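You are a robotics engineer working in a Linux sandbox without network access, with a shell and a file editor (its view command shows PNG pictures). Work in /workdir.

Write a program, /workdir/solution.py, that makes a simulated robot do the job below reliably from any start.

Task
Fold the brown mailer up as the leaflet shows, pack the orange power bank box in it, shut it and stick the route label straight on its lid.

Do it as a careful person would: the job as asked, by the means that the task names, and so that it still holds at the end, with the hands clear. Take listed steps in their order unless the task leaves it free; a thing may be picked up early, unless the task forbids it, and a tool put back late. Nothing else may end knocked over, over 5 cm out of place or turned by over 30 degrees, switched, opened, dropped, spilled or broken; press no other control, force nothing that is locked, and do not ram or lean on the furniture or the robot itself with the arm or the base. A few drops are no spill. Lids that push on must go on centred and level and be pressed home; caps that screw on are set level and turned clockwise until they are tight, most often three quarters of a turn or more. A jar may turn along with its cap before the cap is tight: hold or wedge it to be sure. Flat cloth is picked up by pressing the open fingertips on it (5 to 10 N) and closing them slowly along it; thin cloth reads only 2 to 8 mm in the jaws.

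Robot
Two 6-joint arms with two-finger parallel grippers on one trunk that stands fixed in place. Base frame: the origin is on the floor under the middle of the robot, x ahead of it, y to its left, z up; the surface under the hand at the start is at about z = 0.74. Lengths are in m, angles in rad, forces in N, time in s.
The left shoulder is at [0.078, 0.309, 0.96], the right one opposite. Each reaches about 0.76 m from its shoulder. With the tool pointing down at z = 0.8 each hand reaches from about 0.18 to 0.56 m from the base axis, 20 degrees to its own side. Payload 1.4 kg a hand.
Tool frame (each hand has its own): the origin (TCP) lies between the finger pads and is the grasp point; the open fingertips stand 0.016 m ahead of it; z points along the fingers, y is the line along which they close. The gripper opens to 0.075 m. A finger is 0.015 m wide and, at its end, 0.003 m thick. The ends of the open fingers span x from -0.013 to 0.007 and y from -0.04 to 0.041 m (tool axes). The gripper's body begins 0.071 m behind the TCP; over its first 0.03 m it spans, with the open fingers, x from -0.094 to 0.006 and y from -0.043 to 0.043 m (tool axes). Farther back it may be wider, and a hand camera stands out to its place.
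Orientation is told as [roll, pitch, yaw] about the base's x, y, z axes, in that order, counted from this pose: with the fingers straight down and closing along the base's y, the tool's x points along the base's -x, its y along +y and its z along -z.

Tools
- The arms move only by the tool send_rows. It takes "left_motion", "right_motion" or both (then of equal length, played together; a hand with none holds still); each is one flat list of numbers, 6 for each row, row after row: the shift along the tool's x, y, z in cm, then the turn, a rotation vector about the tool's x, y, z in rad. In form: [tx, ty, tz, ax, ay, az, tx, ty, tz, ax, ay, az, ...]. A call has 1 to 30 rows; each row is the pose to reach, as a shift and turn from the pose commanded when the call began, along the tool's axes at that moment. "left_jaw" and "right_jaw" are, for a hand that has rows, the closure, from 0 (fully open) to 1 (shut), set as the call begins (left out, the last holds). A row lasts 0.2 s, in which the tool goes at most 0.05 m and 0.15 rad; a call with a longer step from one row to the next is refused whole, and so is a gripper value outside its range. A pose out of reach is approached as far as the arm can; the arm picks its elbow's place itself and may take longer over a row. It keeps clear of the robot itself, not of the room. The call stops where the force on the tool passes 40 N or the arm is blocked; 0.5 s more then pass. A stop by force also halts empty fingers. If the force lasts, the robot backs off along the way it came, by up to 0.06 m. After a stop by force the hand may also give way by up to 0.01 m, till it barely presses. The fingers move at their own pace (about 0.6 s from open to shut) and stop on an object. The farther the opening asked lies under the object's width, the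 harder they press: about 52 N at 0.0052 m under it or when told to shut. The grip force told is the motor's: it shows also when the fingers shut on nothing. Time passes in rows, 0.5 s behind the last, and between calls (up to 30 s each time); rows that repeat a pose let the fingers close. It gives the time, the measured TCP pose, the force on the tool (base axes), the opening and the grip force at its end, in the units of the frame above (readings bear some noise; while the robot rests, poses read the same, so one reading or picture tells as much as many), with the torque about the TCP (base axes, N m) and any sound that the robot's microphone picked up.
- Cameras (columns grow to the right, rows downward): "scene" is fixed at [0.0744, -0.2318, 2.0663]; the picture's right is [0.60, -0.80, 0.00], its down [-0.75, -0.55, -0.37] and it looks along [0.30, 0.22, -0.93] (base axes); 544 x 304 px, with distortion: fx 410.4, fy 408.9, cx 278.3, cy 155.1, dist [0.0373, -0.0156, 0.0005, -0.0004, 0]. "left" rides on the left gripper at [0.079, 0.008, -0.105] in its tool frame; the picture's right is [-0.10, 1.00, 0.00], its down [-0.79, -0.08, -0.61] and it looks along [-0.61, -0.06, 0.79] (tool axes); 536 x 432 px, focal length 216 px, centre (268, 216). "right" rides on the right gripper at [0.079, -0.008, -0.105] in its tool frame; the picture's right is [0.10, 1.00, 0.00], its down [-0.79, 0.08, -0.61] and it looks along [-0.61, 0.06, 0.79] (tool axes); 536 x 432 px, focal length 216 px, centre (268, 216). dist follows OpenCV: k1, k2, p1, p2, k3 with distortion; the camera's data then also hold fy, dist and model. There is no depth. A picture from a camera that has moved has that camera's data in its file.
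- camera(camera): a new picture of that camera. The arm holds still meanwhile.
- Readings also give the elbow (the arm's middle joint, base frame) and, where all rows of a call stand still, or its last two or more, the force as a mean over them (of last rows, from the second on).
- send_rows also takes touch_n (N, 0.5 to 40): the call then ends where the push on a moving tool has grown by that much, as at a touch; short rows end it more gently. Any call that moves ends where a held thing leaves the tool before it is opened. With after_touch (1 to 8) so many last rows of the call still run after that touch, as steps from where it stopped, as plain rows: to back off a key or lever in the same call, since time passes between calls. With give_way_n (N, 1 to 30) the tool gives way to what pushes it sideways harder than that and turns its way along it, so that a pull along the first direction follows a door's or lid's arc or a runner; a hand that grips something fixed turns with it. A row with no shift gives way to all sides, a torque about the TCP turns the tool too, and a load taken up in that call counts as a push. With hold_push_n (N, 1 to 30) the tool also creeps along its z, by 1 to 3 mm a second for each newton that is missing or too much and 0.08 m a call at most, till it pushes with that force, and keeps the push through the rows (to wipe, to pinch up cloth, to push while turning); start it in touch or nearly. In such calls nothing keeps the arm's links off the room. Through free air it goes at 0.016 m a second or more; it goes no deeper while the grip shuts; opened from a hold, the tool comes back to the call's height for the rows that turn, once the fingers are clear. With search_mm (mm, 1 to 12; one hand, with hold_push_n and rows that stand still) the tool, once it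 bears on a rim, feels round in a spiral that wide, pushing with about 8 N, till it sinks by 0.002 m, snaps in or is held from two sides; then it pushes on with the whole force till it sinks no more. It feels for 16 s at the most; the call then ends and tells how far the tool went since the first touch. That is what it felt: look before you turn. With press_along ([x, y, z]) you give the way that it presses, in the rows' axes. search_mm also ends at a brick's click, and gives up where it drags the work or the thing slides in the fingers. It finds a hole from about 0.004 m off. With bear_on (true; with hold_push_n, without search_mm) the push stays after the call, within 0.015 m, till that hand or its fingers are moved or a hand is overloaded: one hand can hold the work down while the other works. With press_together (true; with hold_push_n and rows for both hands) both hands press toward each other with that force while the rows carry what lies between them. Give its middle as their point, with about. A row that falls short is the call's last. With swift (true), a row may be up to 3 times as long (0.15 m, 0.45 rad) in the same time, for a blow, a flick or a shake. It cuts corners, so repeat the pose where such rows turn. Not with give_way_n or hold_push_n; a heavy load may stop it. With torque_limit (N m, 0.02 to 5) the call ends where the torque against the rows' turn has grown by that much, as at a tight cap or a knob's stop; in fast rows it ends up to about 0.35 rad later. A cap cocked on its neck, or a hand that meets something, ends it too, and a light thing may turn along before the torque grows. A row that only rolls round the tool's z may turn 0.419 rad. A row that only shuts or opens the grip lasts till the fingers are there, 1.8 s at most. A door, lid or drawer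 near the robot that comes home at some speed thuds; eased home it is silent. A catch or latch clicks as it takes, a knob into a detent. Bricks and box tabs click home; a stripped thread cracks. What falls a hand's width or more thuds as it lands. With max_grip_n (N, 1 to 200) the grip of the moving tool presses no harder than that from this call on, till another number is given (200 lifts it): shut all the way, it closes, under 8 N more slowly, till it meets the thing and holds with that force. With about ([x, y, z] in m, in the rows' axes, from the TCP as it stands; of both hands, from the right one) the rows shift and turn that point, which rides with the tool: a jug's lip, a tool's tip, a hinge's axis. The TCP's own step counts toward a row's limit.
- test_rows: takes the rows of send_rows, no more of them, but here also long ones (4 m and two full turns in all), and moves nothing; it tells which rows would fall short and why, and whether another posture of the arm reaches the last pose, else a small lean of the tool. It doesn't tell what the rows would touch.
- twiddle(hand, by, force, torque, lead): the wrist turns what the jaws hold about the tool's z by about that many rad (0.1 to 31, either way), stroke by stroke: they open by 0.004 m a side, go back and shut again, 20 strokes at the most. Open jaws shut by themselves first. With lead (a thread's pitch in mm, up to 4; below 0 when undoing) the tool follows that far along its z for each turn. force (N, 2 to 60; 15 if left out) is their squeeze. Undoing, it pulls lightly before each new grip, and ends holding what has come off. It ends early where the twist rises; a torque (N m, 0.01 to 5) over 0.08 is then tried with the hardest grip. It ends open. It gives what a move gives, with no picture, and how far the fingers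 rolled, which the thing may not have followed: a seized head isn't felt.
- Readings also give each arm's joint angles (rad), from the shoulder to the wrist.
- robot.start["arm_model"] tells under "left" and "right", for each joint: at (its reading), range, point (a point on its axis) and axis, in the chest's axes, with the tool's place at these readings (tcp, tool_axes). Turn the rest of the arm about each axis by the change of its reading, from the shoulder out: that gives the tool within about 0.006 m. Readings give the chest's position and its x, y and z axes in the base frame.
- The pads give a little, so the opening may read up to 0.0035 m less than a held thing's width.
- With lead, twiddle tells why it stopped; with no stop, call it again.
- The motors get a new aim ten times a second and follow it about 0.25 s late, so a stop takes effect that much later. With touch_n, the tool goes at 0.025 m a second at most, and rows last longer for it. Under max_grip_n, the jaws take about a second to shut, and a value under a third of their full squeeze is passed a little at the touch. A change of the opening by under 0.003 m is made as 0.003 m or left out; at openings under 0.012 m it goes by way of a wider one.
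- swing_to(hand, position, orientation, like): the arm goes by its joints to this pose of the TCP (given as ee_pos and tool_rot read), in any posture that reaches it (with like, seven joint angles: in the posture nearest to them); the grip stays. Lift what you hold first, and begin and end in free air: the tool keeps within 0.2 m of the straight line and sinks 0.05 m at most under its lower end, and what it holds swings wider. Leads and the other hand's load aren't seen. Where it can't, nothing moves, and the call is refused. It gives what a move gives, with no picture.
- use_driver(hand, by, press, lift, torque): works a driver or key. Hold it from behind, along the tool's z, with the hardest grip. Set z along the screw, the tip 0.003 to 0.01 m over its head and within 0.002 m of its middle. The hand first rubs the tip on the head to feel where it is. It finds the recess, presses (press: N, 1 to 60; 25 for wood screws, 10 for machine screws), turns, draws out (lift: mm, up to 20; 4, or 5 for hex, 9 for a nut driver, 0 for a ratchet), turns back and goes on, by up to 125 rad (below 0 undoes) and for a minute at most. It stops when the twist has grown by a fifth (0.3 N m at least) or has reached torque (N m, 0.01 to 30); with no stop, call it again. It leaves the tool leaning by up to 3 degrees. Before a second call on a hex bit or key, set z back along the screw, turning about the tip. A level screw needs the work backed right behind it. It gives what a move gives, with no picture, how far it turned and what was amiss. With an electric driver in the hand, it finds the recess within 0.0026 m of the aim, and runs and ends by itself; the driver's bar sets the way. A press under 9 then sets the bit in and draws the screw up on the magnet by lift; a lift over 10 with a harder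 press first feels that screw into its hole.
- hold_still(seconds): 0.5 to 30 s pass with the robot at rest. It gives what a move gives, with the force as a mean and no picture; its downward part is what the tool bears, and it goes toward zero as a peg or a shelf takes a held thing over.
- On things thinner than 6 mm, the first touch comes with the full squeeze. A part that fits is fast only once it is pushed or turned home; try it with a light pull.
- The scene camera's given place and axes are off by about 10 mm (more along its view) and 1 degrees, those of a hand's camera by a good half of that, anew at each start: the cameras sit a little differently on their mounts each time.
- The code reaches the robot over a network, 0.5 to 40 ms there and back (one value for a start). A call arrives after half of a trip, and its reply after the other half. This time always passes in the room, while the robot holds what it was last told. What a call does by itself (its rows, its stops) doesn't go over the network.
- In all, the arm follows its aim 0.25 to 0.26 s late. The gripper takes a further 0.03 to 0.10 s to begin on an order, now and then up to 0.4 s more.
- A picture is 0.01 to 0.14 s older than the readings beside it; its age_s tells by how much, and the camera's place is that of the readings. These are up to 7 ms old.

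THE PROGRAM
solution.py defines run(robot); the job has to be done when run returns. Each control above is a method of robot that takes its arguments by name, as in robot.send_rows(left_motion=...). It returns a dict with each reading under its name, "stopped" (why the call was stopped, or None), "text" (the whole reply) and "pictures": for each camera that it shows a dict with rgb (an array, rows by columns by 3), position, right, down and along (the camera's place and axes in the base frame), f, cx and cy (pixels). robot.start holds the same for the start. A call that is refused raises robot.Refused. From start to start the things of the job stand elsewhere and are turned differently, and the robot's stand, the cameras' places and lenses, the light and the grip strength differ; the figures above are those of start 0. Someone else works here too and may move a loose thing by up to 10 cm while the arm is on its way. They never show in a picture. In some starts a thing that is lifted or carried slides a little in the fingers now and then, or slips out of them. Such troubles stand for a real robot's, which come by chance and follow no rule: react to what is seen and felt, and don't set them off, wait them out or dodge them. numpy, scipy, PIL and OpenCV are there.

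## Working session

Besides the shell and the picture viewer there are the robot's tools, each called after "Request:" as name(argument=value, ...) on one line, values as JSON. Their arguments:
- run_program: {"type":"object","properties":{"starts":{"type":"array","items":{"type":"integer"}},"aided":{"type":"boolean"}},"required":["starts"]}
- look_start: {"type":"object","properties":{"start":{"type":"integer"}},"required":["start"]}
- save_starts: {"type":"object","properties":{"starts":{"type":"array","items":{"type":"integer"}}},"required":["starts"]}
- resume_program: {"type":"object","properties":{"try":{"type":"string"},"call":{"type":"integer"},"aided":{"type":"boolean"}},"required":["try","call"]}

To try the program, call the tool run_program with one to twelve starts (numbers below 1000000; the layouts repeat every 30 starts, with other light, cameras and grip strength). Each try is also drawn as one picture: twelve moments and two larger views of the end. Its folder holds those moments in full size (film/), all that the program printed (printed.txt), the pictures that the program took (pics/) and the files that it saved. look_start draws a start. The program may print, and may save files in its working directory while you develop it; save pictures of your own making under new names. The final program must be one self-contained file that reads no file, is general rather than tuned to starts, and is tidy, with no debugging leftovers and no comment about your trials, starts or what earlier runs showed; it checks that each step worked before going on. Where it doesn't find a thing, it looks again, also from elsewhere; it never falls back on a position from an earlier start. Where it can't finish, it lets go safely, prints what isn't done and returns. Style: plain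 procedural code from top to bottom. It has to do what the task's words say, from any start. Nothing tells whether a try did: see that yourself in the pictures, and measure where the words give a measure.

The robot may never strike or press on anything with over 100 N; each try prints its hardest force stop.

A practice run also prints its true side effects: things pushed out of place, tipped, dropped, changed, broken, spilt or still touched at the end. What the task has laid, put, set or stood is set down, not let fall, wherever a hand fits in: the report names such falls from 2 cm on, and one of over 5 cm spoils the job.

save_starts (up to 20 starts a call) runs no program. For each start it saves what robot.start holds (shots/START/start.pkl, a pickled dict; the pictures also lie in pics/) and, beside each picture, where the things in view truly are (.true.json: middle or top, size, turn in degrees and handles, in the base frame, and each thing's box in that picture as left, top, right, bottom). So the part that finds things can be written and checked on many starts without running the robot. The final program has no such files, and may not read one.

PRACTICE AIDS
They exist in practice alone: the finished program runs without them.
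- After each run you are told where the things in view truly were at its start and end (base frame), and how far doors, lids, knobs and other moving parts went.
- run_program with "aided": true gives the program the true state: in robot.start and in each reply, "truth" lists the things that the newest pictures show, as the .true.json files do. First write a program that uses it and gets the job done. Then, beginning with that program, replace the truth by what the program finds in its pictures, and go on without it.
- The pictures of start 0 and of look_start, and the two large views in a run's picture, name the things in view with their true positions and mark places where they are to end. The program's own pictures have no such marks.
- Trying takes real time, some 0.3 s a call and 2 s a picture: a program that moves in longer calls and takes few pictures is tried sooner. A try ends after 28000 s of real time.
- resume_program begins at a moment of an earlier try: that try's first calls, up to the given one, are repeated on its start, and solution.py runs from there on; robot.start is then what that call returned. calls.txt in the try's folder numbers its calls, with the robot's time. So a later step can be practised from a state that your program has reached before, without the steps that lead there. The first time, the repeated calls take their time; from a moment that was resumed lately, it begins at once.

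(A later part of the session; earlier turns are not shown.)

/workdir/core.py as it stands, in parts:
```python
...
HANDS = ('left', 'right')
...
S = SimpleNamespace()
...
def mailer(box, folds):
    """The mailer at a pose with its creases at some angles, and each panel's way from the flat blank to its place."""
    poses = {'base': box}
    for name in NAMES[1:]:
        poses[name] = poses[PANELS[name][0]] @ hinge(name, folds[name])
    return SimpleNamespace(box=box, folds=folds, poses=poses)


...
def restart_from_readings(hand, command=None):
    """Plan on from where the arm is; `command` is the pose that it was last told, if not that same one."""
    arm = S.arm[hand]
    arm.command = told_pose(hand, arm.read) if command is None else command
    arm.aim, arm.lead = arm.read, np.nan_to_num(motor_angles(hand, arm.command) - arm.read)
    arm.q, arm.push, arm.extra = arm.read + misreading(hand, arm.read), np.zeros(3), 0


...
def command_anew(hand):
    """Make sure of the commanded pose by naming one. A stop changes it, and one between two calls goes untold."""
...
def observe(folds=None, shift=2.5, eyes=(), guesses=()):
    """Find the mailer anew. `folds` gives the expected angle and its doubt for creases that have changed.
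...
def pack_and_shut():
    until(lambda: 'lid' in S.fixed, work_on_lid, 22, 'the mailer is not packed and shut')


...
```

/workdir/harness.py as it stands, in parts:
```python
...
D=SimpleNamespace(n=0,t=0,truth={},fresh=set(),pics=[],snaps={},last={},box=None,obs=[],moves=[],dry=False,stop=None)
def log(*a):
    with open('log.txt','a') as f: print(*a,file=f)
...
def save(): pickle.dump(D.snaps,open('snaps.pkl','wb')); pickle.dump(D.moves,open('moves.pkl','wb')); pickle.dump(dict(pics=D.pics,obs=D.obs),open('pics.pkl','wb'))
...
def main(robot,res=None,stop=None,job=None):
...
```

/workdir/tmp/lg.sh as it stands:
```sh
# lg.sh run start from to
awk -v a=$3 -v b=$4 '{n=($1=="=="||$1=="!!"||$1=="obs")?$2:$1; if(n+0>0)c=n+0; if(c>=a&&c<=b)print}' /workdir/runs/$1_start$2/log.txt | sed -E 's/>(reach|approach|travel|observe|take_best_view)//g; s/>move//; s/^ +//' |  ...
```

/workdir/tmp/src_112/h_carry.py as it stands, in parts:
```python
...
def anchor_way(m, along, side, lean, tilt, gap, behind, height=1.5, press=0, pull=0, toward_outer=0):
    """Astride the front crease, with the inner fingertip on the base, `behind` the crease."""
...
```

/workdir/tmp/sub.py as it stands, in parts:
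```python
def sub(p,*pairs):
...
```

```bash
cd /workdir && PYTHONPATH=tmp python - <<'E'
from sub import sub
sub('i_',("above = anchor_way(S.mailer, **k, tilt=tilt + 32, gap=OPEN","above = anchor_way(S.mailer, **k, tilt=tilt + 22, gap=OPEN"))
E
sed -n 21,102p src/h_carry.py; sed -n 135,260p src/h_carry.py; cat runs/111_start255/printed.txt; awk '$1>=225 && $1<=345' runs/111_start255/calls.txt | awk '{printf "%s:%s:%s ", $1,$2,substr($4,1,4)}'; ls runs/111_start255/pics | grep png | awk -F_ '$1>=240 && $1<=400' | tr '\n' ' '
```

```text
def front_way(m, along, side, lean, angle=90, height=36, press=0):
    """Gripping the front wall, with the wall at an angle."""
    grip = way(along * Y + height * ray(angle), across(angle, side, lean), push=-press * Z)
    return placed(crease_frame(m, 'front'), [grip])[0]


def anchor_way(m, along, side, lean, tilt, gap, behind, height=1.5, press=0, pull=0, toward_outer=0):
    """Astride the front crease, with the inner fingertip on the base, `behind` the crease."""
    R, thickness = across(90 + tilt, side, lean), 1.25 * (1 + np.sign(tilt))
    shift = side * toward_outer * gap * Y
    p = along * Y - (behind + thickness) * X + height * Z + rotated(R, shift)
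    tip = TIP - side * (gap / 2 + thickness) * Y + shift
    return placed(crease_frame(m, 'front'), [way(p, R, tip, -pull * X - press * Z)])[0]


def landing_ways(m, k, tilt, press):
    steps = (7, 35 + 0.6 * m.folds['front'], 0, 0), (8, 9, 0, 0), (9.5, -3, 0, 0), (10, 1.5, press, 0.2 * (tilt < 0))
    return [anchor_way(m, **k, tilt=tilt, gap=OPEN, behind=behind, height=height, press=force, toward_outer=share)
            for behind, height, force, share in steps]


def land(hand, k, tilt, press):
    """Set the open fingers down astride the front wall, the inner one pinning the base."""
    ways = approach(hand, lambda m: landing_ways(m, k, tilt, press), OPEN)
    S.unsure = {'front': 40}
    move({hand: ways[:2]}, 60)
    settle(hand)
    move({hand: ways[2:]}, 30)


def gather(hand, k):
    """Grip the front wall where it stands low: the outer finger closes under it step by step and stands it up."""
    land(hand, k, 0, 12)
    for gap, behind in ((WALL + 1, 9), (WALL - 5, 7), (WALL - 12, 5), (WALL - 22, 4), (18, 4)):
        move({hand: [anchor_way(S.mailer, **k, tilt=0, gap=gap + 1, behind=behind, press=12, pull=3)]})
        set_jaws(hand, gap, 200)
        if S.arm[hand].squeeze > 24:
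            raise Failed('the front wall jams between the fingers')
    move({hand: [front_way(S.mailer, **k, height=3)]}, 40)
    grasp(hand, 25, 1, 6)
    S.mailer = folded(S.mailer, {'front': 90})


def seize_ways(m, along, side, lean):
    angle = max(m.folds['front'], 66)
    grip = way(along * Y + 36 * ray(m.folds['front']), across(angle, side, lean))
    return placed(crease_frame(m, 'front'), [shifted(grip, 42 * ray(angle)), grip])


def seize(hand, k):
    """Grip the front wall where it stands high."""
    ways = approach(hand, lambda m: seize_ways(rocked(m, S.rock), **k), 45)
    S.unsure = {'front': 80}
    move({hand: ways}, 60)
    grasp(hand, 25, 1, 6)


def side_way(m, mark, lean=35, height=24, press=0):
    """Gripping a side wall that is rolled in."""
    grip = way(SIGN[mark] * 84.8 * X + height * Z, pointing(sin(lean) * Y - cos(lean) * Z, -Y), push=-press * Z)
    return placed(m.box, [grip])[0]


def seize_side(hand, mark):
    move({hand: approach(hand, lambda m: [side_way(m, mark, height=80), side_way(m, mark)], 36)}, 60)
    grasp(hand, 25, 4, 14)


# ---------------------------------------------------------------- moving the mailer

def table_room(m, boxes):
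    """How far the mailer, at some poses, keeps from the things and the robot, and its base from the table's edges."""
    free = (GRID[..., 0] > 125).astype(np.uint8)
    for T, half in obstacles():
        corners = apply(T, np.array(list(itertools.product((-1, 1), repeat=3))) * half)
        cv2.fillConvexPoly(free, cv2.convexHull(((corners - GRID[0, 0])[:, 1::-1] / 4).round().astype(np.int32)), 0)
    distance = 4 * (cv2.distanceTransform(free, cv2.DIST_L2, 5) - cv2.distanceTransform(1 - free, cv2.DIST_L2, 5))
    points = edge_places(moved(m, np.eye(4)))[::5]
    cells = np.clip((apply(boxes, points) - GRID[0, 0])[..., :2] / 4, 0, np.array(free.shape) - 1).round().astype(int)
    return np.minimum(distance[cells[..., 0], cells[..., 1]].min(-1), within_table(boxes[..., :3, 3]) - 35)


def carry_leg(m, goal, grips):
    """Plan the mailer's way over the table; give the grip to begin with and the poses to take it through, or None.

    Each grip is a hand, how much it is shunned, and a waypoint each for taking hold and for carrying.
    """
    xs, ys = (m.box[i, 3] + np.arange(-700, 701, 25) for i in range(2))
    xs, ys = xs[(xs > min(240, m.box[0, 3]) - 30) & (xs < 690)], ys[(ys > -260) & (ys < 450)]
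    places = np.stack(np.meshgrid(xs, ys, yaw_of(m.box) + np.arange(0, 360, 12), indexing='ij'), -1)
    boxes = on_table(*np.moveaxis(places, -1, 0))
    spare = table_room(m, boxes)
    spare[[0, -1]] = spare[:, [0, -1]] = -1e3
    usable = spare > min(-10, table_room(m, m.box) - 10)
    taking, toll = np.full((2, len(grips) + 1) + spare.shape, np.inf)
    for i, (hand, shunned, *ways) in enumerate(grips):
        for costs, w in zip((taking, toll), ways):
            T = boxes[usable] @ (inverse(m.box) @ pose_of(w))
            q = posture(hand, T)
            told = FOOT[hand] @ inverse(S.arm[hand].foot) @ T
            body = apply(told, [(0, 0, -20), (-60, 0, -80), (60, 0, -105), (-44, 0, -170)]), np.full(4, 45)
            room = np.minimum.reduce([150 * joint_margin(q), 50 * np.nan_to_num(q[:, 2] - 0.55), gap_to_trunk(body) - 12])
            cramped = 6 * np.exp(-room / 8) + np.exp((25 - spare[usable]) / 8)
            costs[i][usable] = np.where(room > 0, 1 + shunned + cramped, np.inf)
    index, taking = np.arange(toll.size, dtype=np.int32).reshape(toll.shape), np.maximum(taking, toll)
    steps, held = list(itertools.product((-1, 0, 1), repeat=3)), np.isfinite(toll)
    valid, hub = np.isfinite(taking), np.broadcast_to(index[-1], toll.shape)
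    first = np.concatenate([index[held]] * len(steps) + [index[valid], hub[valid]])
    second = np.concatenate([np.roll(index, step, (1, 2, 3))[held] for step in steps] + [hub[valid], index[valid]])
    costs = np.concatenate([toll[held] * np.linalg.norm(step) for step in steps] + [taking[valid] * 15] * 2)
    begin, end = (np.linalg.norm(np.c_[places[..., :2].reshape(-1, 2) - T[:2, 3], 2 * wrap(
        places[..., 2].ravel() - yaw_of(T))], axis=1) for T in (m.box, goal))
    total, before = dijkstra(csr_matrix((costs, (first, second)), (toll.size,) * 2), indices=index[-1].flat[begin.argmin()],
                             return_predecessors=True)
    route = [index[-1].flat[(total[index[-1].ravel()] + 3 * end ** 1.5).argmin()]]
    while before[route[0]] >= 0:
        route.insert(0, before[route[0]])
    layers, cells = np.divmod(route, spare.size)
    if len(route) < 3:
        here = taking.reshape(len(toll), -1)[:, cells[0]]
        return (here.argmin(), m.box[None]) if np.isfinite(here.min()) else None
    count = (layers[1:] != layers[1]).argmax()
    path = places.reshape(-1, 3)[cells[1:count + 1]]
    if count == len(route) - 2 and end[cells[-1]] < 45:
        path = np.vstack([path[:max(1, count - 1)], [*goal[:2, 3], yaw_of(goal)]])
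    path[:, 2] = np.unwrap(path[:, 2], period=360)
    path[1:-1] = (path[:-2] + path[1:-1] + path[2:]) / 3
    return layers[1], on_table(*path.T)


def carry(hand, grip, boxes, press=1):
    """Slide the mailer, a little lifted where it is gripped, through some poses."""
    local = placed(inverse(S.mailer.box), [grip])
    ways = [placed(pose(4 * Z) @ box, local)[0] for box in boxes]
    make_room(hand, ways)
    S.mailer = moved(S.mailer, boxes[-1])
    move({hand: ways + [way(ways[-1].p - 4 * Z, ways[-1].R, push=-press * Z)]}, 110)


def carry_by_front(goal):
    """Carry the mailer by its front wall, as far toward a goal as one grip will do."""
    low = S.mailer.folds['front'] < 58
    leans = (-18, -9, 0, 12) if low else (-28, -14, 0, 14, 26)      # as far as the palm and the camera have headroom
    choices = [(hand, dict(along=along, side=side, lean=side * lean)) for hand in HANDS
               for along, side, lean in itertools.product(*GRIPS.values(), leans)]
    whims = np.random.default_rng(S.failures).random(len(choices)) * min(S.failures, 1)
    grips = [(hand, abs(k['lean']) / 50 + whim, (landing_ways(S.mailer, k, 0, 0) if low else seize_ways(S.mailer, **k))[0],
              front_way(S.mailer, **k, height=3 if low else 36)) for (hand, k), whim in zip(choices, whims)]
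    leg = carry_leg(S.mailer, goal, grips)
    if leg is None:
        return shove_blank()
    (hand, k), boxes = choices[leg[0]], leg[1]
    (gather if low else seize)(hand, k)
    rest = max(S.mailer.folds['front'] * (not low), 48)
    carry(hand, front_way(S.mailer, **k, height=3 if low else 36), boxes)
    if low:
        wait(max(1, 7 - len(boxes) / 3))
        set_jaws(hand, OPEN, 200)
        S.arm[hand].busy = False
        aside = shifted(way_now(hand), 14 * crease_frame(S.mailer, 'front')[:3, 0] + 2 * Z)
        move({hand: [aside, shifted(aside, 70 * Z)]}, 80)
    else:
        let_go(hand, 45)
    observe({'front': (rest, 8)}, 12, [hand])


def shove_ways(m, edge, distance, rise, bearing, roll):
    """A shut fingertip on the table pushes one of the flat blank's edges; also gives where that leaves the blank."""
    point, inward = (part[np.ravel(edge)].reshape(np.shape(edge)[:-1] + (3,))
                     for part in (EDGE_POINTS * [1, 1, 0], -EDGE_NORMALS))
    R = pointing(cos(rise) * (cos(bearing) * X + sin(bearing) * Y) - sin(rise) * Z, -X, roll)
    steps = (-14, 40, 0), (-14, 0, 0), (-14, 0, 3), (distance + 9, 0, 3), (distance - 6, 0, 1), (distance - 6, 40, 0)
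    ways = placed(m.box, [way(point + ahead * inward + up * Z, np.eye(3), push=-press * Z) for ahead, up, press in steps])
    centre = np.array([0, 55, 0])
    lever = np.cross(point - centre, inward)[..., 2:]
    slide = distance / (1 + (lever / 125) ** 2)
    R_slid = spin(Z, (slide * lever / 125 ** 2)[..., 0])
    return [way(w.p, R, push=w.push) for w in ways], m.box @ pose(centre + slide * inward - R_slid @ centre, R_slid)


def shove_blank():
    """Push the flat blank to where its front wall can be pinched."""
    beside = np.round(EDGE_POINTS[:, None, :2] + EDGE_NORMALS[:, None, :2] * [[3], [12], [26]] + 279.5).astype(int)
    free = (cv2.dilate(PLAN, np.ones((3, 3)))[tuple(np.clip(beside, 0, 559).T[::-1])] < 0).all(0)
    edges = np.flatnonzero(free & (edge_places(S.mailer)[:, 2] < TABLE + 5))

    def plan(hand, pincher):
        def rooms(along, side, lean, **k):
            ways, box = shove_ways(S.mailer, **k)
            after = pinch_rooms(moved(S.mailer, box), pincher, along=along, side=side, lean=lean)
            after = np.min(np.broadcast_arrays(*after), 0)
            hopeless = np.linalg.norm(apply(box, CREASE['front'])[:, :2] - [380, 50], axis=1) * (after < -100)
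            return [3 * ease(hand, ways, 0, blocks_of(S.mailer)), 3 * within_table(ways[0].p),
                    3 * table_room(S.mailer, box), after - 8 - hopeless / 5]
        return search(rooms, 20, edge=list(edges), distance=(15, 40, 100), rise=(55, 85, 90), bearing=(-70, 0, 70),
                      roll=(-120, 0, 120), **GRIPS, lean=(-25, 0, 25))

    choices = [(hand, plan(hand, pincher)) for hand in HANDS for pincher in HANDS]
    hand, best = max(choices, key=lambda choice: choice[1].merit)
    k = {name: value for name, value in best.options.items() if name not in ('along', 'side', 'lean')}
    move({hand: approach(hand, lambda m: shove_ways(m, **k)[0], 0)}, 50)
    S.mailer = moved(S.mailer, shove_ways(S.mailer, **k)[1])
    observe(shift=20)


raise_back went wrong: stopped in row 16 (left hand): the arm was blocked; the commanded pose is now the measured one
raise_back went wrong: stopped in row 16 (left hand): the arm was blocked; the commanded pose is now the measured one
carry_by_front went wrong: the left hand has no free way
pack_bank went wrong: the power bank box is not where it was
The label lies 3 mm and 0 degrees off its place.
Done.
225:360.9:send 226:361.6:send 227:363.0:send 228:363.9:send 229:364.7:send 230:366.2:send 231:367.1:send 232:368.4:send 233:370.3:send 234:371.3:hold 235:374.3:send 236:380.1:hold 237:381.2:send 238:382.9:send 239:384.9:send 240:385.7:swin 241:385.7:came 242:385.8:came 243:394.1:send 244:394.8:send 245:394.8:came 246:394.9:came 247:396.7:send 248:397.6:send 249:398.3:send 250:400.0:send 251:400.9:send 252:401.9:send 253:402.6:send 254:403.5:send 255:404.3:send 256:405.2:send 257:405.9:send 258:406.8:send 259:407.6:send 260:408.5:send 261:410.4:send 262:412.5:send 263:413.5:hold 264:418.8:send 265:423.6:hold 266:424.8:send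 267:426.5:send 268:428.9:send 269:428.9:came 270:429.0:came 271:433.1:send 272:433.1:came 273:433.2:came 274:434.8:send 275:437.7:send 276:438.7:hold 277:442.9:send 278:452.4:hold 279:455.5:send 280:456.3:send 281:457.2:send 282:458.5:send 283:460.5:send 284:460.6:came 285:460.6:came 286:467.3:send 287:471.6:send 288:472.4:swin 289:472.4:came 290:472.4:came 291:472.5:came 292:474.2:send 293:477.3:send 294:478.3:hold 295:481.8:send 296:485.8:send 297:486.5:send 298:487.2:send 299:488.8:send 300:489.5:send 301:490.8:send 302:492.4:send 303:495.8:send 304:496.6:swin 305:496.6:came 306:496.6:came 307:496.7:came 308:499.0:came 309:499.0:came 310:499.1:came 311:505.1:send 312:510.3:send 313:511.0:swin 314:515.1:send 315:515.1:came 316:515.1:came 317:521.2:send 318:521.2:came 319:521.2:came 320:522.9:send 321:525.8:send 322:526.8:hold 323:530.8:send 324:540.3:hold 325:543.4:send 326:544.1:send 327:545.1:send 328:546.4:send 329:549.8:send 330:549.8:came 331:549.8:came 332:555.9:send 333:560.1:send 334:560.1:came 335:560.1:came 336:560.2:came 337:561.9:send 338:564.8:send 339:565.8:hold 340:569.3:send 341:573.3:send 342:574.0:send 343:574.7:send 344:576.2:send 345:577.0:send 240_left.png 242_scene.png 243_left.png 270_scene.png 271_left.png 274_scene.png 275_left.png 299_scene.png 300_left.png 302_scene.png 303_left.png 315_scene.png 316_left.png 320_scene.png 321_left.png 322_right.png 336_scene.png 337_left.png 338_right.png 339_scene.png 340_left.png 341_right.png 346_scene.png 347_left.png 349_scene.png 350_left.png 362_scene.png 363_left.png 366_scene.png 367_left.png 368_right.png 382_scene.png 383_left.png 384_right.png 385_scene.png 386_left.png 387_right.png 392_scene.png 393_right.png 395_scene.png 396_right.png 
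```

```bash
cd /workdir && python - <<'E'
from PIL import Image,ImageDraw
import glob
W=[]
for n in (320,321,322,336,337,338,382,383,384):
    f=glob.glob(f'/workdir/runs/111_start255/pics/{n:03d}_*.png')[0]; im=Image.open(f).convert('RGB')
    im=im.crop((130,0,430,242)).resize((536,432),Image.BICUBIC) if 'scene' in f else im.rotate(180)
    ImageDraw.Draw(im).text((3,3),f.split('/')[-1],fill=(255,255,0)); W.append(im)
O=Image.new('RGB',(536*3,432*3))
for i,a in enumerate(W): O.paste(a,(i%3*536,i//3*432))
O.save('tmp/a.png')
E
a=$(grep '^== .*raise_back' runs/112_start255/log.txt | head -1 | cut -d' ' -f2); bash tmp/lg.sh 112 255 $a $((a+30)) 200 | sed 's/fold_walls:[0-9]*>//'; grep -h leant runs/112*/log.txt | cut -c1-250
```

```text
obs 268 sl err(1,-1,1) 
== 268 raise_back at (436,80,-0) t=432 cpu=44
plan 24 along=-28 side=-1 lean=13
plan 22 side=1 lean_out=-35 lean=-18
269 raise_back l(-30,296,55)e(-1,-0,-1)g0/39 
270 raise_back>seize r(-32,-60,79)e(-6,3,0)g45/0 
271 raise_back>seize>command_anew 
obs 274 slr err(1,-1,1) 
275 raise_back>seize r(-26,-60,37)e(0,-3,-1)g45/0 
276 raise_back>seize>grasp>set_jaws r(-26,-54,36)e(2,1,-1)g3/26 
277 raise_back>seize>grasp>wait 
278 raise_back r(-26,-79,15)e(-0,-2,-3)g3/25 fr=50 box(-1,-8,0) tilt23
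279 raise_back l(-25,104,40)e(4,8,1)g0/39 box(1,-3,0) tilt23 the left forearm leant on something, up to 6 N
280 raise_back r(-28,-62,32)e(-0,-6,-1)g3/26 fr=86 box(0,-3,1) tilt23 the left forearm leant on something, up to 6 N
281 raise_back>set_jaws r(-29,-55,28)e(-2,-6,-6)g75/0 fr=82 box(-1,-6,0) tilt23
282 raise_back>bear_down r(-23,-26,5)e(4,7,0)g75/0 ba=35 li=2 box(0,5,0)
obs 285 slr err(2,1,-0) 
286 raise_back>drive l(-23,87,31)e(4,7,-9)g0/40 ba=47
287 raise_back>drive l(-23,61,50)e(3,-4,3)g0/40 ba=82
288 raise_back>drive l(-27,53,55)e(-1,-0,6)g0/40 ba=90 li=-4
289 raise_back>drive l(-23,51,43)e(3,7,-5)g0/39 ba=92 li=-7
290 raise_back>wait 
291 raise_back l(-23,184,40)e(3,1,0)g0/40 ba=48 li=-1
292 raise_back r(-23,-31,89)e(3,2,0)g75/0 
293 raise_back r(-62,35,118)e(-4,-0,-0)g75/0 
obs 296 slr err(2,0,-0) 
== 296 fold_back at (436,66,-0) t=483 cpu=47
plan 25 along=-28 side=-1 lean=6
plan 23 side=1 lean_out=-35 lean=-11
297 fold_back>make_room>park r(-229,-567,228)e(-0,-0,0)g75/0 
298 fold_back l(-25,183,39)e(1,1,-1)g0/40 
  247 fold_walls:2947>raise_back>move l(-31,103,41)e(-2,5,1)g0/40 fr=50 ou-=2 box(1,-3,0) tilt23 the left forearm leant on something, up to 5 N
  248 fold_walls:2947>raise_back>move r(-32,-62,31)e(-1,-6,-3)g3/28 fr=86 tilt23 the left forearm leant on something, up to 4 N
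  288 fold_walls:2947>fold_back>move l(-34,101,85)e(6,1,0)g0/40 ba=149 li=-26 be+=-49 be-=-49 the right forearm leant on something, up to 5 N
  289 fold_walls:2947>fold_back>move r(-28,-50,98)e(5,3,5)g0/34 fr=66 ba=94 li=-21 be+=-45 be-=-45 the right forearm leant on something, up to 5 N
  279 fold_walls:2947>raise_back>move l(-25,104,40)e(4,8,1)g0/39 box(1,-3,0) tilt23 the left forearm leant on something, up to 6 N
  280 fold_walls:2947>raise_back>move r(-28,-62,32)e(-0,-6,-1)g3/26 fr=86 box(0,-3,1) tilt23 the left forearm leant on something, up to 6 N
  321 fold_walls:2947>fold_back>move l(-35,107,84)e(1,-1,-1)g0/39 ba=149 li=-30 be+=-47 be-=-47 the right forearm leant on something, up to 5 N
  322 fold_walls:2947>fold_back>move r(-32,-44,96)e(3,2,3)g0/36 fr=66 ba=94 li=-22 be+=-42 be-=-42 the right forearm leant on something, up to 6 N
```

View /workdir/tmp/a.png

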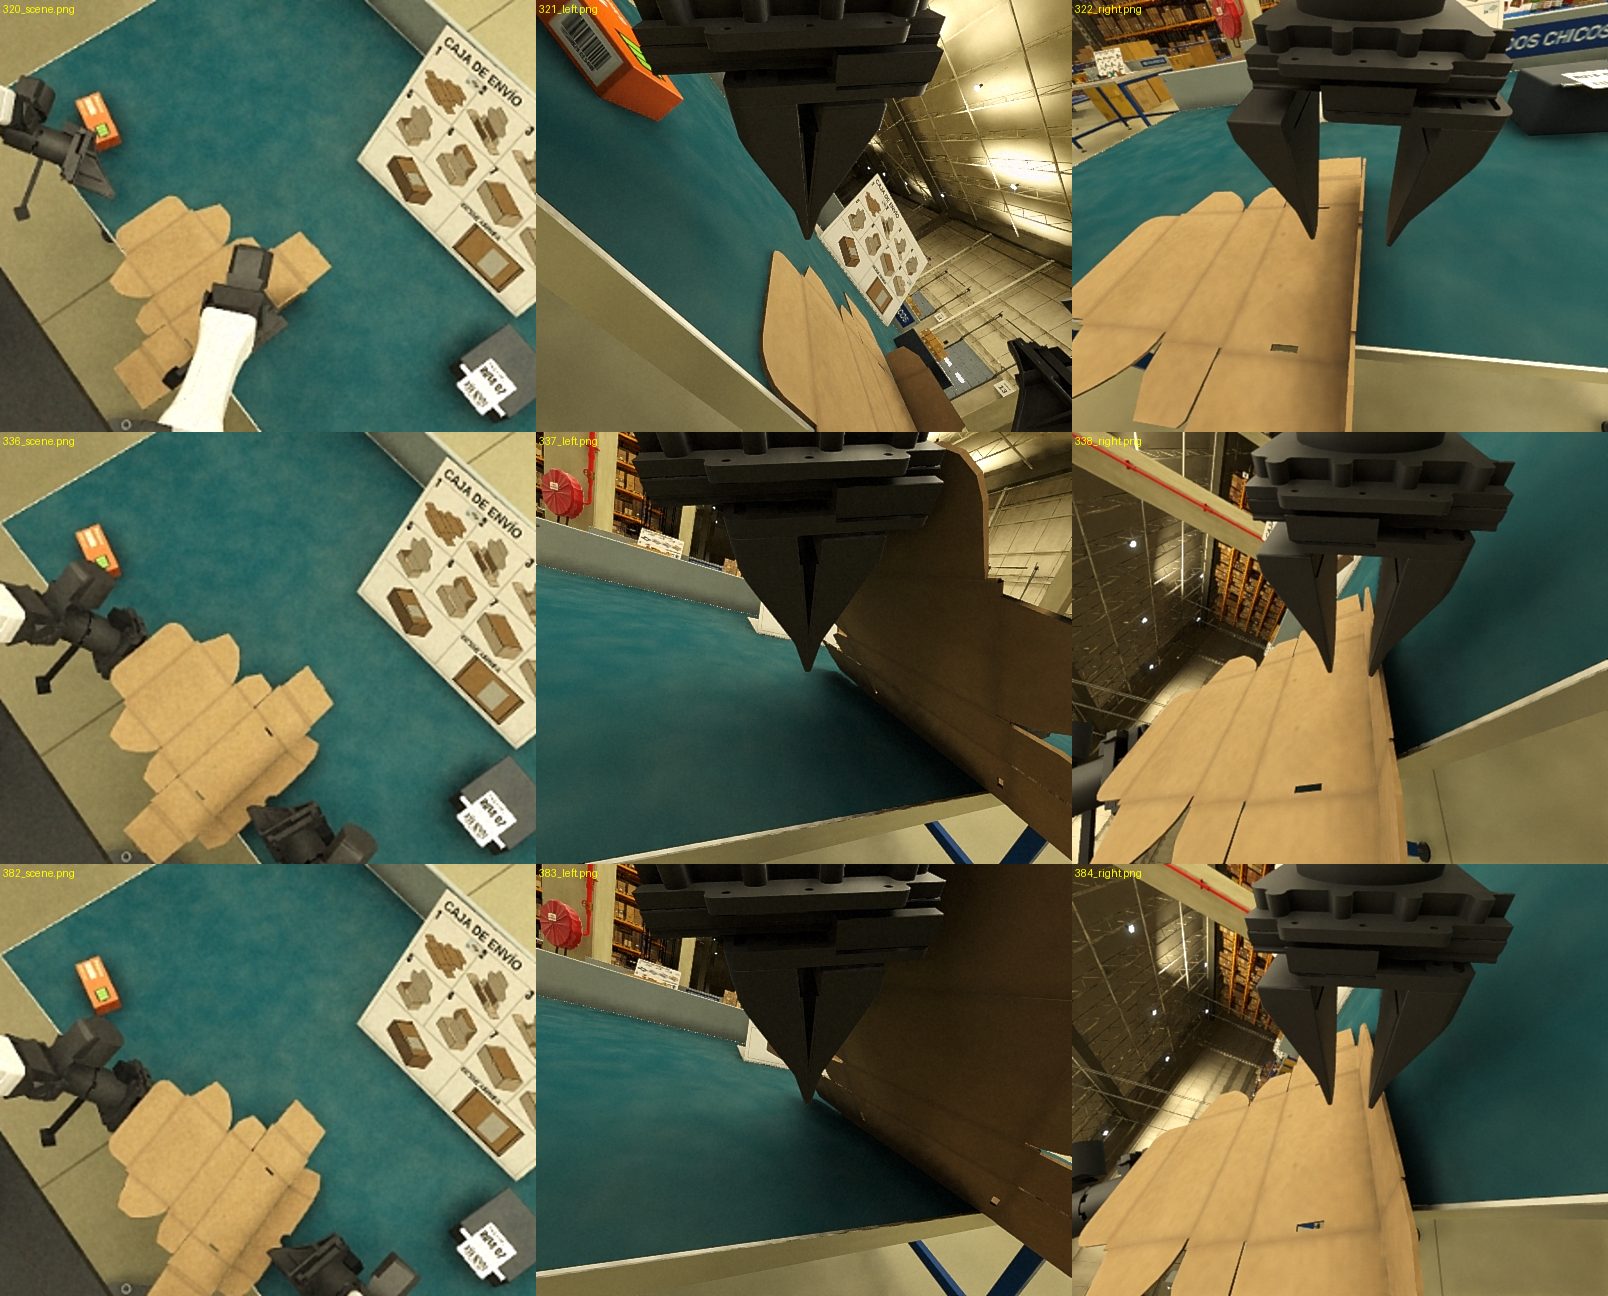

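```bash
cd /workdir && python build.py && cat > solution.py <<'E'
import sys
sys.path.insert(0,'/workdir')
import harness, core
from core import *
def run(robot):
    if robot.start['t'] > 1100:
        def job():
            S.tries[core.shut_lid]=1; S.tries[core.fold_wing]=2; S.failed_step=core.shut_lid
            core.pack_and_shut()
        harness.main(robot,res=('112_start233',691),job=job)
    else:
        def job():
            for h in HANDS: restart_from_readings(h); command_anew(h)
            core.observe({'wing+':(90,8),'wing-':(90,8)},10)
            harness.log('wings',S.mailer.folds['wing+'],S.mailer.folds['wing-'],[harness.D.truth['brown mailer %s lid wing'%s]['now'] for s in ('right','left')])
            S.tries[core.fold_wing]=2
            core.pack_and_shut()
        harness.main(robot,res=('112_start211',554),job=job)
E
sed -n '689,693p' runs/112_start233/calls.txt
```

```text
689 1177.8 s send_rows
690 1177.8 s camera
691 1177.8 s camera
692 1180.4 s send_rows
693 1181.1 s send_rows
```

Request:
resume_program(try="112_start233", call=691, aided=true)

```text
start 233: the program ran to its end; ended at 2364 s after 352 calls; force stops 3, the hardest at 42 N; side effects: none; picture: runs/113_start233/film.png
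truly, at the start (base frame, m): brown mailer middle [0.374, 0.12, 0.741], turned -128.0 degrees; orange power bank box middle [0.465, 0.417, 0.755], turned -120.0 degrees; brown mailer inside top [0.377, 0.118, 0.743], turned -128.0 degrees; route label middle [0.411, -0.183, 0.815], turned -125.0 degrees; brown mailer right inner wall middle [0.262, -0.025, 0.741], turned to -0.0 degrees (shut 90.0, open 0.0); brown mailer right wall top middle [0.282, 0.001, 0.741], turned to -0.0 degrees (shut 90.0, open 0.0); brown mailer right outer wall middle [0.302, 0.027, 0.741], turned to -0.0 degrees (shut 90.0, open 0.0); brown mailer right back ear middle [0.371, -0.014, 0.741], turned to 0.0 degrees (shut 90.0, open 0.0); brown mailer right front ear middle [0.245, 0.084, 0.741], turned to -0.0 degrees (shut 90.0, open 0.0); brown mailer left front ear middle [0.376, 0.254, 0.741], turned to -0.0 degrees (shut 90.0, open 0.0); brown mailer right lid wing middle [0.441, -0.056, 0.741], turned to 0.0 degrees (shut 90.0, open 0.0); brown mailer front wall middle [0.31, 0.169, 0.741], turned to 0.0 degrees (shut 90.0, open 0.0); brown mailer back wall middle [0.438, 0.07, 0.741], turned to -0.0 degrees (shut 90.0, open 0.0); brown mailer left outer wall middle [0.446, 0.213, 0.741], turned to -0.0 degrees (shut 90.0, open 0.0); brown mailer left wall top middle [0.466, 0.239, 0.741], turned to -0.0 degrees (shut 90.0, open 0.0); brown mailer left inner wall middle [0.486, 0.265, 0.741], turned to -0.0 degrees (shut 90.0, open 0.0)
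truly, at the end (base frame, m): brown mailer middle [0.653, 0.088, 0.741], turned -30.0 degrees; orange power bank box middle [0.657, 0.081, 0.758], turned 154.0 degrees; brown mailer inside top [0.655, 0.091, 0.743], turned -30.0 degrees; route label middle [0.411, -0.183, 0.815], turned -125.0 degrees; brown mailer tuck flap middle [0.645, 0.073, 0.895], turned to 53.2 degrees (shut 90.0, open 0.0); brown mailer right lid wing middle [0.726, 0.058, 0.836], turned to 88.4 degrees (shut 90.0, open 0.0); brown mailer lid middle [0.668, 0.114, 0.846], turned to 26.1 degrees (shut 90.0, open 0.0); brown mailer right wall top middle [0.727, 0.045, 0.801], turned to 81.1 degrees (shut 90.0, open 0.0); brown mailer front wall middle [0.628, 0.043, 0.771], turned to 90.4 degrees (shut 90.0, open 0.0); brown mailer left lid wing middle [0.591, 0.136, 0.836], turned to 86.8 degrees (shut 90.0, open 0.0); brown mailer right front ear middle [0.713, 0.02, 0.769], turned to 89.5 degrees (shut 90.0, open 0.0); brown mailer right inner wall middle [0.724, 0.047, 0.773], turned to 98.1 degrees (shut 90.0, open 0.0); brown mailer right outer wall middle [0.73, 0.043, 0.771], turned to 89.6 degrees (shut 90.0, open 0.0); brown mailer left wall top middle [0.579, 0.13, 0.801], turned to 85.8 degrees (shut 90.0, open 0.0); brown mailer back wall middle [0.679, 0.133, 0.771], turned to 89.5 degrees (shut 90.0, open 0.0); brown mailer left inner wall middle [0.583, 0.128, 0.772], turned to 93.5 degrees (shut 90.0, open 0.0)
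truly, parts that move: brown mailer right inner wall turns from 90 (shut) to 0 (open) degrees: -0 at the start, -0 to 109.4 on the way, 98.1 at the end; brown mailer right wall top turns from 90 (shut) to 0 (open) degrees: -0 at the start, -0 to 99.2 on the way, 81.1 at the end; brown mailer right outer wall turns from 90 (shut) to 0 (open) degrees: -0 at the start, -0 to 90.5 on the way, 89.6 at the end; brown mailer right back ear turns from 90 (shut) to 0 (open) degrees: 0 at the start, -78.9 to 160.5 on the way, 89.5 at the end; brown mailer right front ear turns from 90 (shut) to 0 (open) degrees: -0 at the start, -8.4 to 165.6 on the way, 89.5 at the end; brown mailer left front ear turns from 90 (shut) to 0 (open) degrees: -0 at the start, -8.4 to 160.1 on the way, 89.4 at the end; brown mailer right lid wing turns from 90 (shut) to 0 (open) degrees: 0 at the start, 0 to 150.3 on the way, 88.4 at the end; brown mailer front wall turns from 90 (shut) to 0 (open) degrees: 0 at the start, 0 to 140.6 on the way, 90.4 at the end
774 carry_by_side went wrong: the mailer was moved
811 carry_by_side went wrong: the mailer was moved
829 carry_by_side went wrong: the mailer was moved
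867 carry_by_side went wrong: the left hand got no proper grip
883 carry_by_side went wrong: the mailer was moved
921 carry_by_side went wrong: the mailer was moved
953 carry_by_side went wrong: the left hand cannot reach its goal
966 carry_by_side went wrong: the left hand cannot reach its goal
977 carry_by_side went wrong: the left hand cannot reach its goal
988 carry_by_side went wrong: the left hand cannot reach its goal
999 carry_by_side went wrong: the left hand cannot reach its goal
1010 carry_by_side went wrong: the left hand cannot reach its goal
1021 carry_by_side went wrong: the left hand cannot reach its goal
1032 carry_by_side went wrong: the left hand cannot reach its goal
1043 Not done: the mailer is not packed and shut
```

Request:
resume_program(try="111_start211", call=546, aided=true)

```text
start 211: the program ran to its end; ended at 1075 s after 93 calls; force stops 0; side effects: none; picture: runs/114_start211/film.png
truly, at the start (base frame, m): brown mailer middle [0.452, 0.021, 0.741], turned 172.0 degrees; orange power bank box middle [0.334, 0.255, 0.755], turned 118.0 degrees; brown mailer inside top [0.452, 0.017, 0.743], turned 172.0 degrees; route label middle [0.536, -0.284, 0.815], turned -67.0 degrees; brown mailer right front ear middle [0.356, 0.114, 0.741], turned to -0.0 degrees (shut 90.0, open 0.0); brown mailer right inner wall middle [0.271, 0.046, 0.741], turned to -0.0 degrees (shut 90.0, open 0.0); brown mailer right wall top middle [0.303, 0.041, 0.741], turned to -0.0 degrees (shut 90.0, open 0.0); brown mailer right outer wall middle [0.335, 0.037, 0.741], turned to -0.0 degrees (shut 90.0, open 0.0); brown mailer front wall middle [0.463, 0.101, 0.741], turned to 0.0 degrees (shut 90.0, open 0.0); brown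 mailer right back ear middle [0.335, -0.043, 0.741], turned to 0.0 degrees (shut 90.0, open 0.0); brown mailer back wall middle [0.441, -0.059, 0.741], turned to -0.0 degrees (shut 90.0, open 0.0); brown mailer left front ear middle [0.569, 0.086, 0.741], turned to -0.0 degrees (shut 90.0, open 0.0); brown mailer tuck flap middle [0.421, -0.213, 0.741], turned to -0.0 degrees (shut 90.0, open 0.0); brown mailer right lid wing middle [0.333, -0.125, 0.741], turned to 0.0 degrees (shut 90.0, open 0.0); brown mailer left outer wall middle [0.569, 0.006, 0.741], turned to -0.0 degrees (shut 90.0, open 0.0); label feeder middle [0.579, -0.266, 0.777], turned -67.0 degrees
truly, at the end (base frame, m): brown mailer middle [0.43, 0.107, 0.741], turned -83.0 degrees; route label middle [0.536, -0.284, 0.815], turned -67.0 degrees; brown mailer front wall middle [0.379, 0.101, 0.771], turned to 89.1 degrees (shut 90.0, open 0.0); brown mailer left wall top middle [0.42, 0.192, 0.801], turned to 81.7 degrees (shut 90.0, open 0.0); brown mailer tuck flap middle [0.382, 0.101, 0.77], turned to 88.2 degrees (shut 90.0, open 0.0); brown mailer lid middle [0.43, 0.107, 0.798], turned to 91.4 degrees (shut 90.0, open 0.0); brown mailer left outer wall middle [0.419, 0.195, 0.771], turned to 89.6 degrees (shut 90.0, open 0.0); brown mailer left inner wall middle [0.42, 0.188, 0.773], turned to 97.5 degrees (shut 90.0, open 0.0); brown mailer right front ear middle [0.411, 0.019, 0.77], turned to 89.4 degrees (shut 90.0, open 0.0); brown mailer right wall top middle [0.441, 0.023, 0.801], turned to 81.5 degrees (shut 90.0, open 0.0); brown mailer right lid wing middle [0.441, 0.03, 0.777], turned to 89.0 degrees (shut 90.0, open 0.0); brown mailer right inner wall middle [0.44, 0.026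, 0.773], turned to 97.7 degrees (shut 90.0, open 0.0); brown mailer right outer wall middle [0.441, 0.019, 0.771], turned to 89.6 degrees (shut 90.0, open 0.0); brown mailer back wall middle [0.481, 0.113, 0.771], turned to 91.3 degrees (shut 90.0, open 0.0); mailer leaflet middle [0.802, 0.165, 0.873], turned -75.0 degrees; label feeder middle [0.579, -0.266, 0.777], turned -67.0 degrees
truly, parts that move: brown mailer right front ear turns from 90 (shut) to 0 (open) degrees: -0 at the start, -7 to 162.9 on the way, 89.4 at the end; brown mailer right inner wall turns from 90 (shut) to 0 (open) degrees: -0 at the start, -0 to 109.5 on the way, 97.7 at the end; brown mailer right wall top turns from 90 (shut) to 0 (open) degrees: -0 at the start, -0 to 99.1 on the way, 81.5 at the end; brown mailer right outer wall turns from 90 (shut) to 0 (open) degrees: -0 at the start, -0 to 90.5 on the way, 89.6 at the end; brown mailer front wall turns from 90 (shut) to 0 (open) degrees: 0 at the start, 0 to 139.8 on the way, 89.1 at the end; brown mailer right back ear turns from 90 (shut) to 0 (open) degrees: 0 at the start, -75.9 to 164.9 on the way, 89.5 at the end; brown mailer back wall turns from 90 (shut) to 0 (open) degrees: -0 at the start, -0.1 to 160.3 on the way, 91.3 at the end; brown mailer left front ear turns from 90 (shut) to 0 (open) degrees: -0 at the start, -7 to 164.4 on the way, 89.4 at the end
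Done.
```

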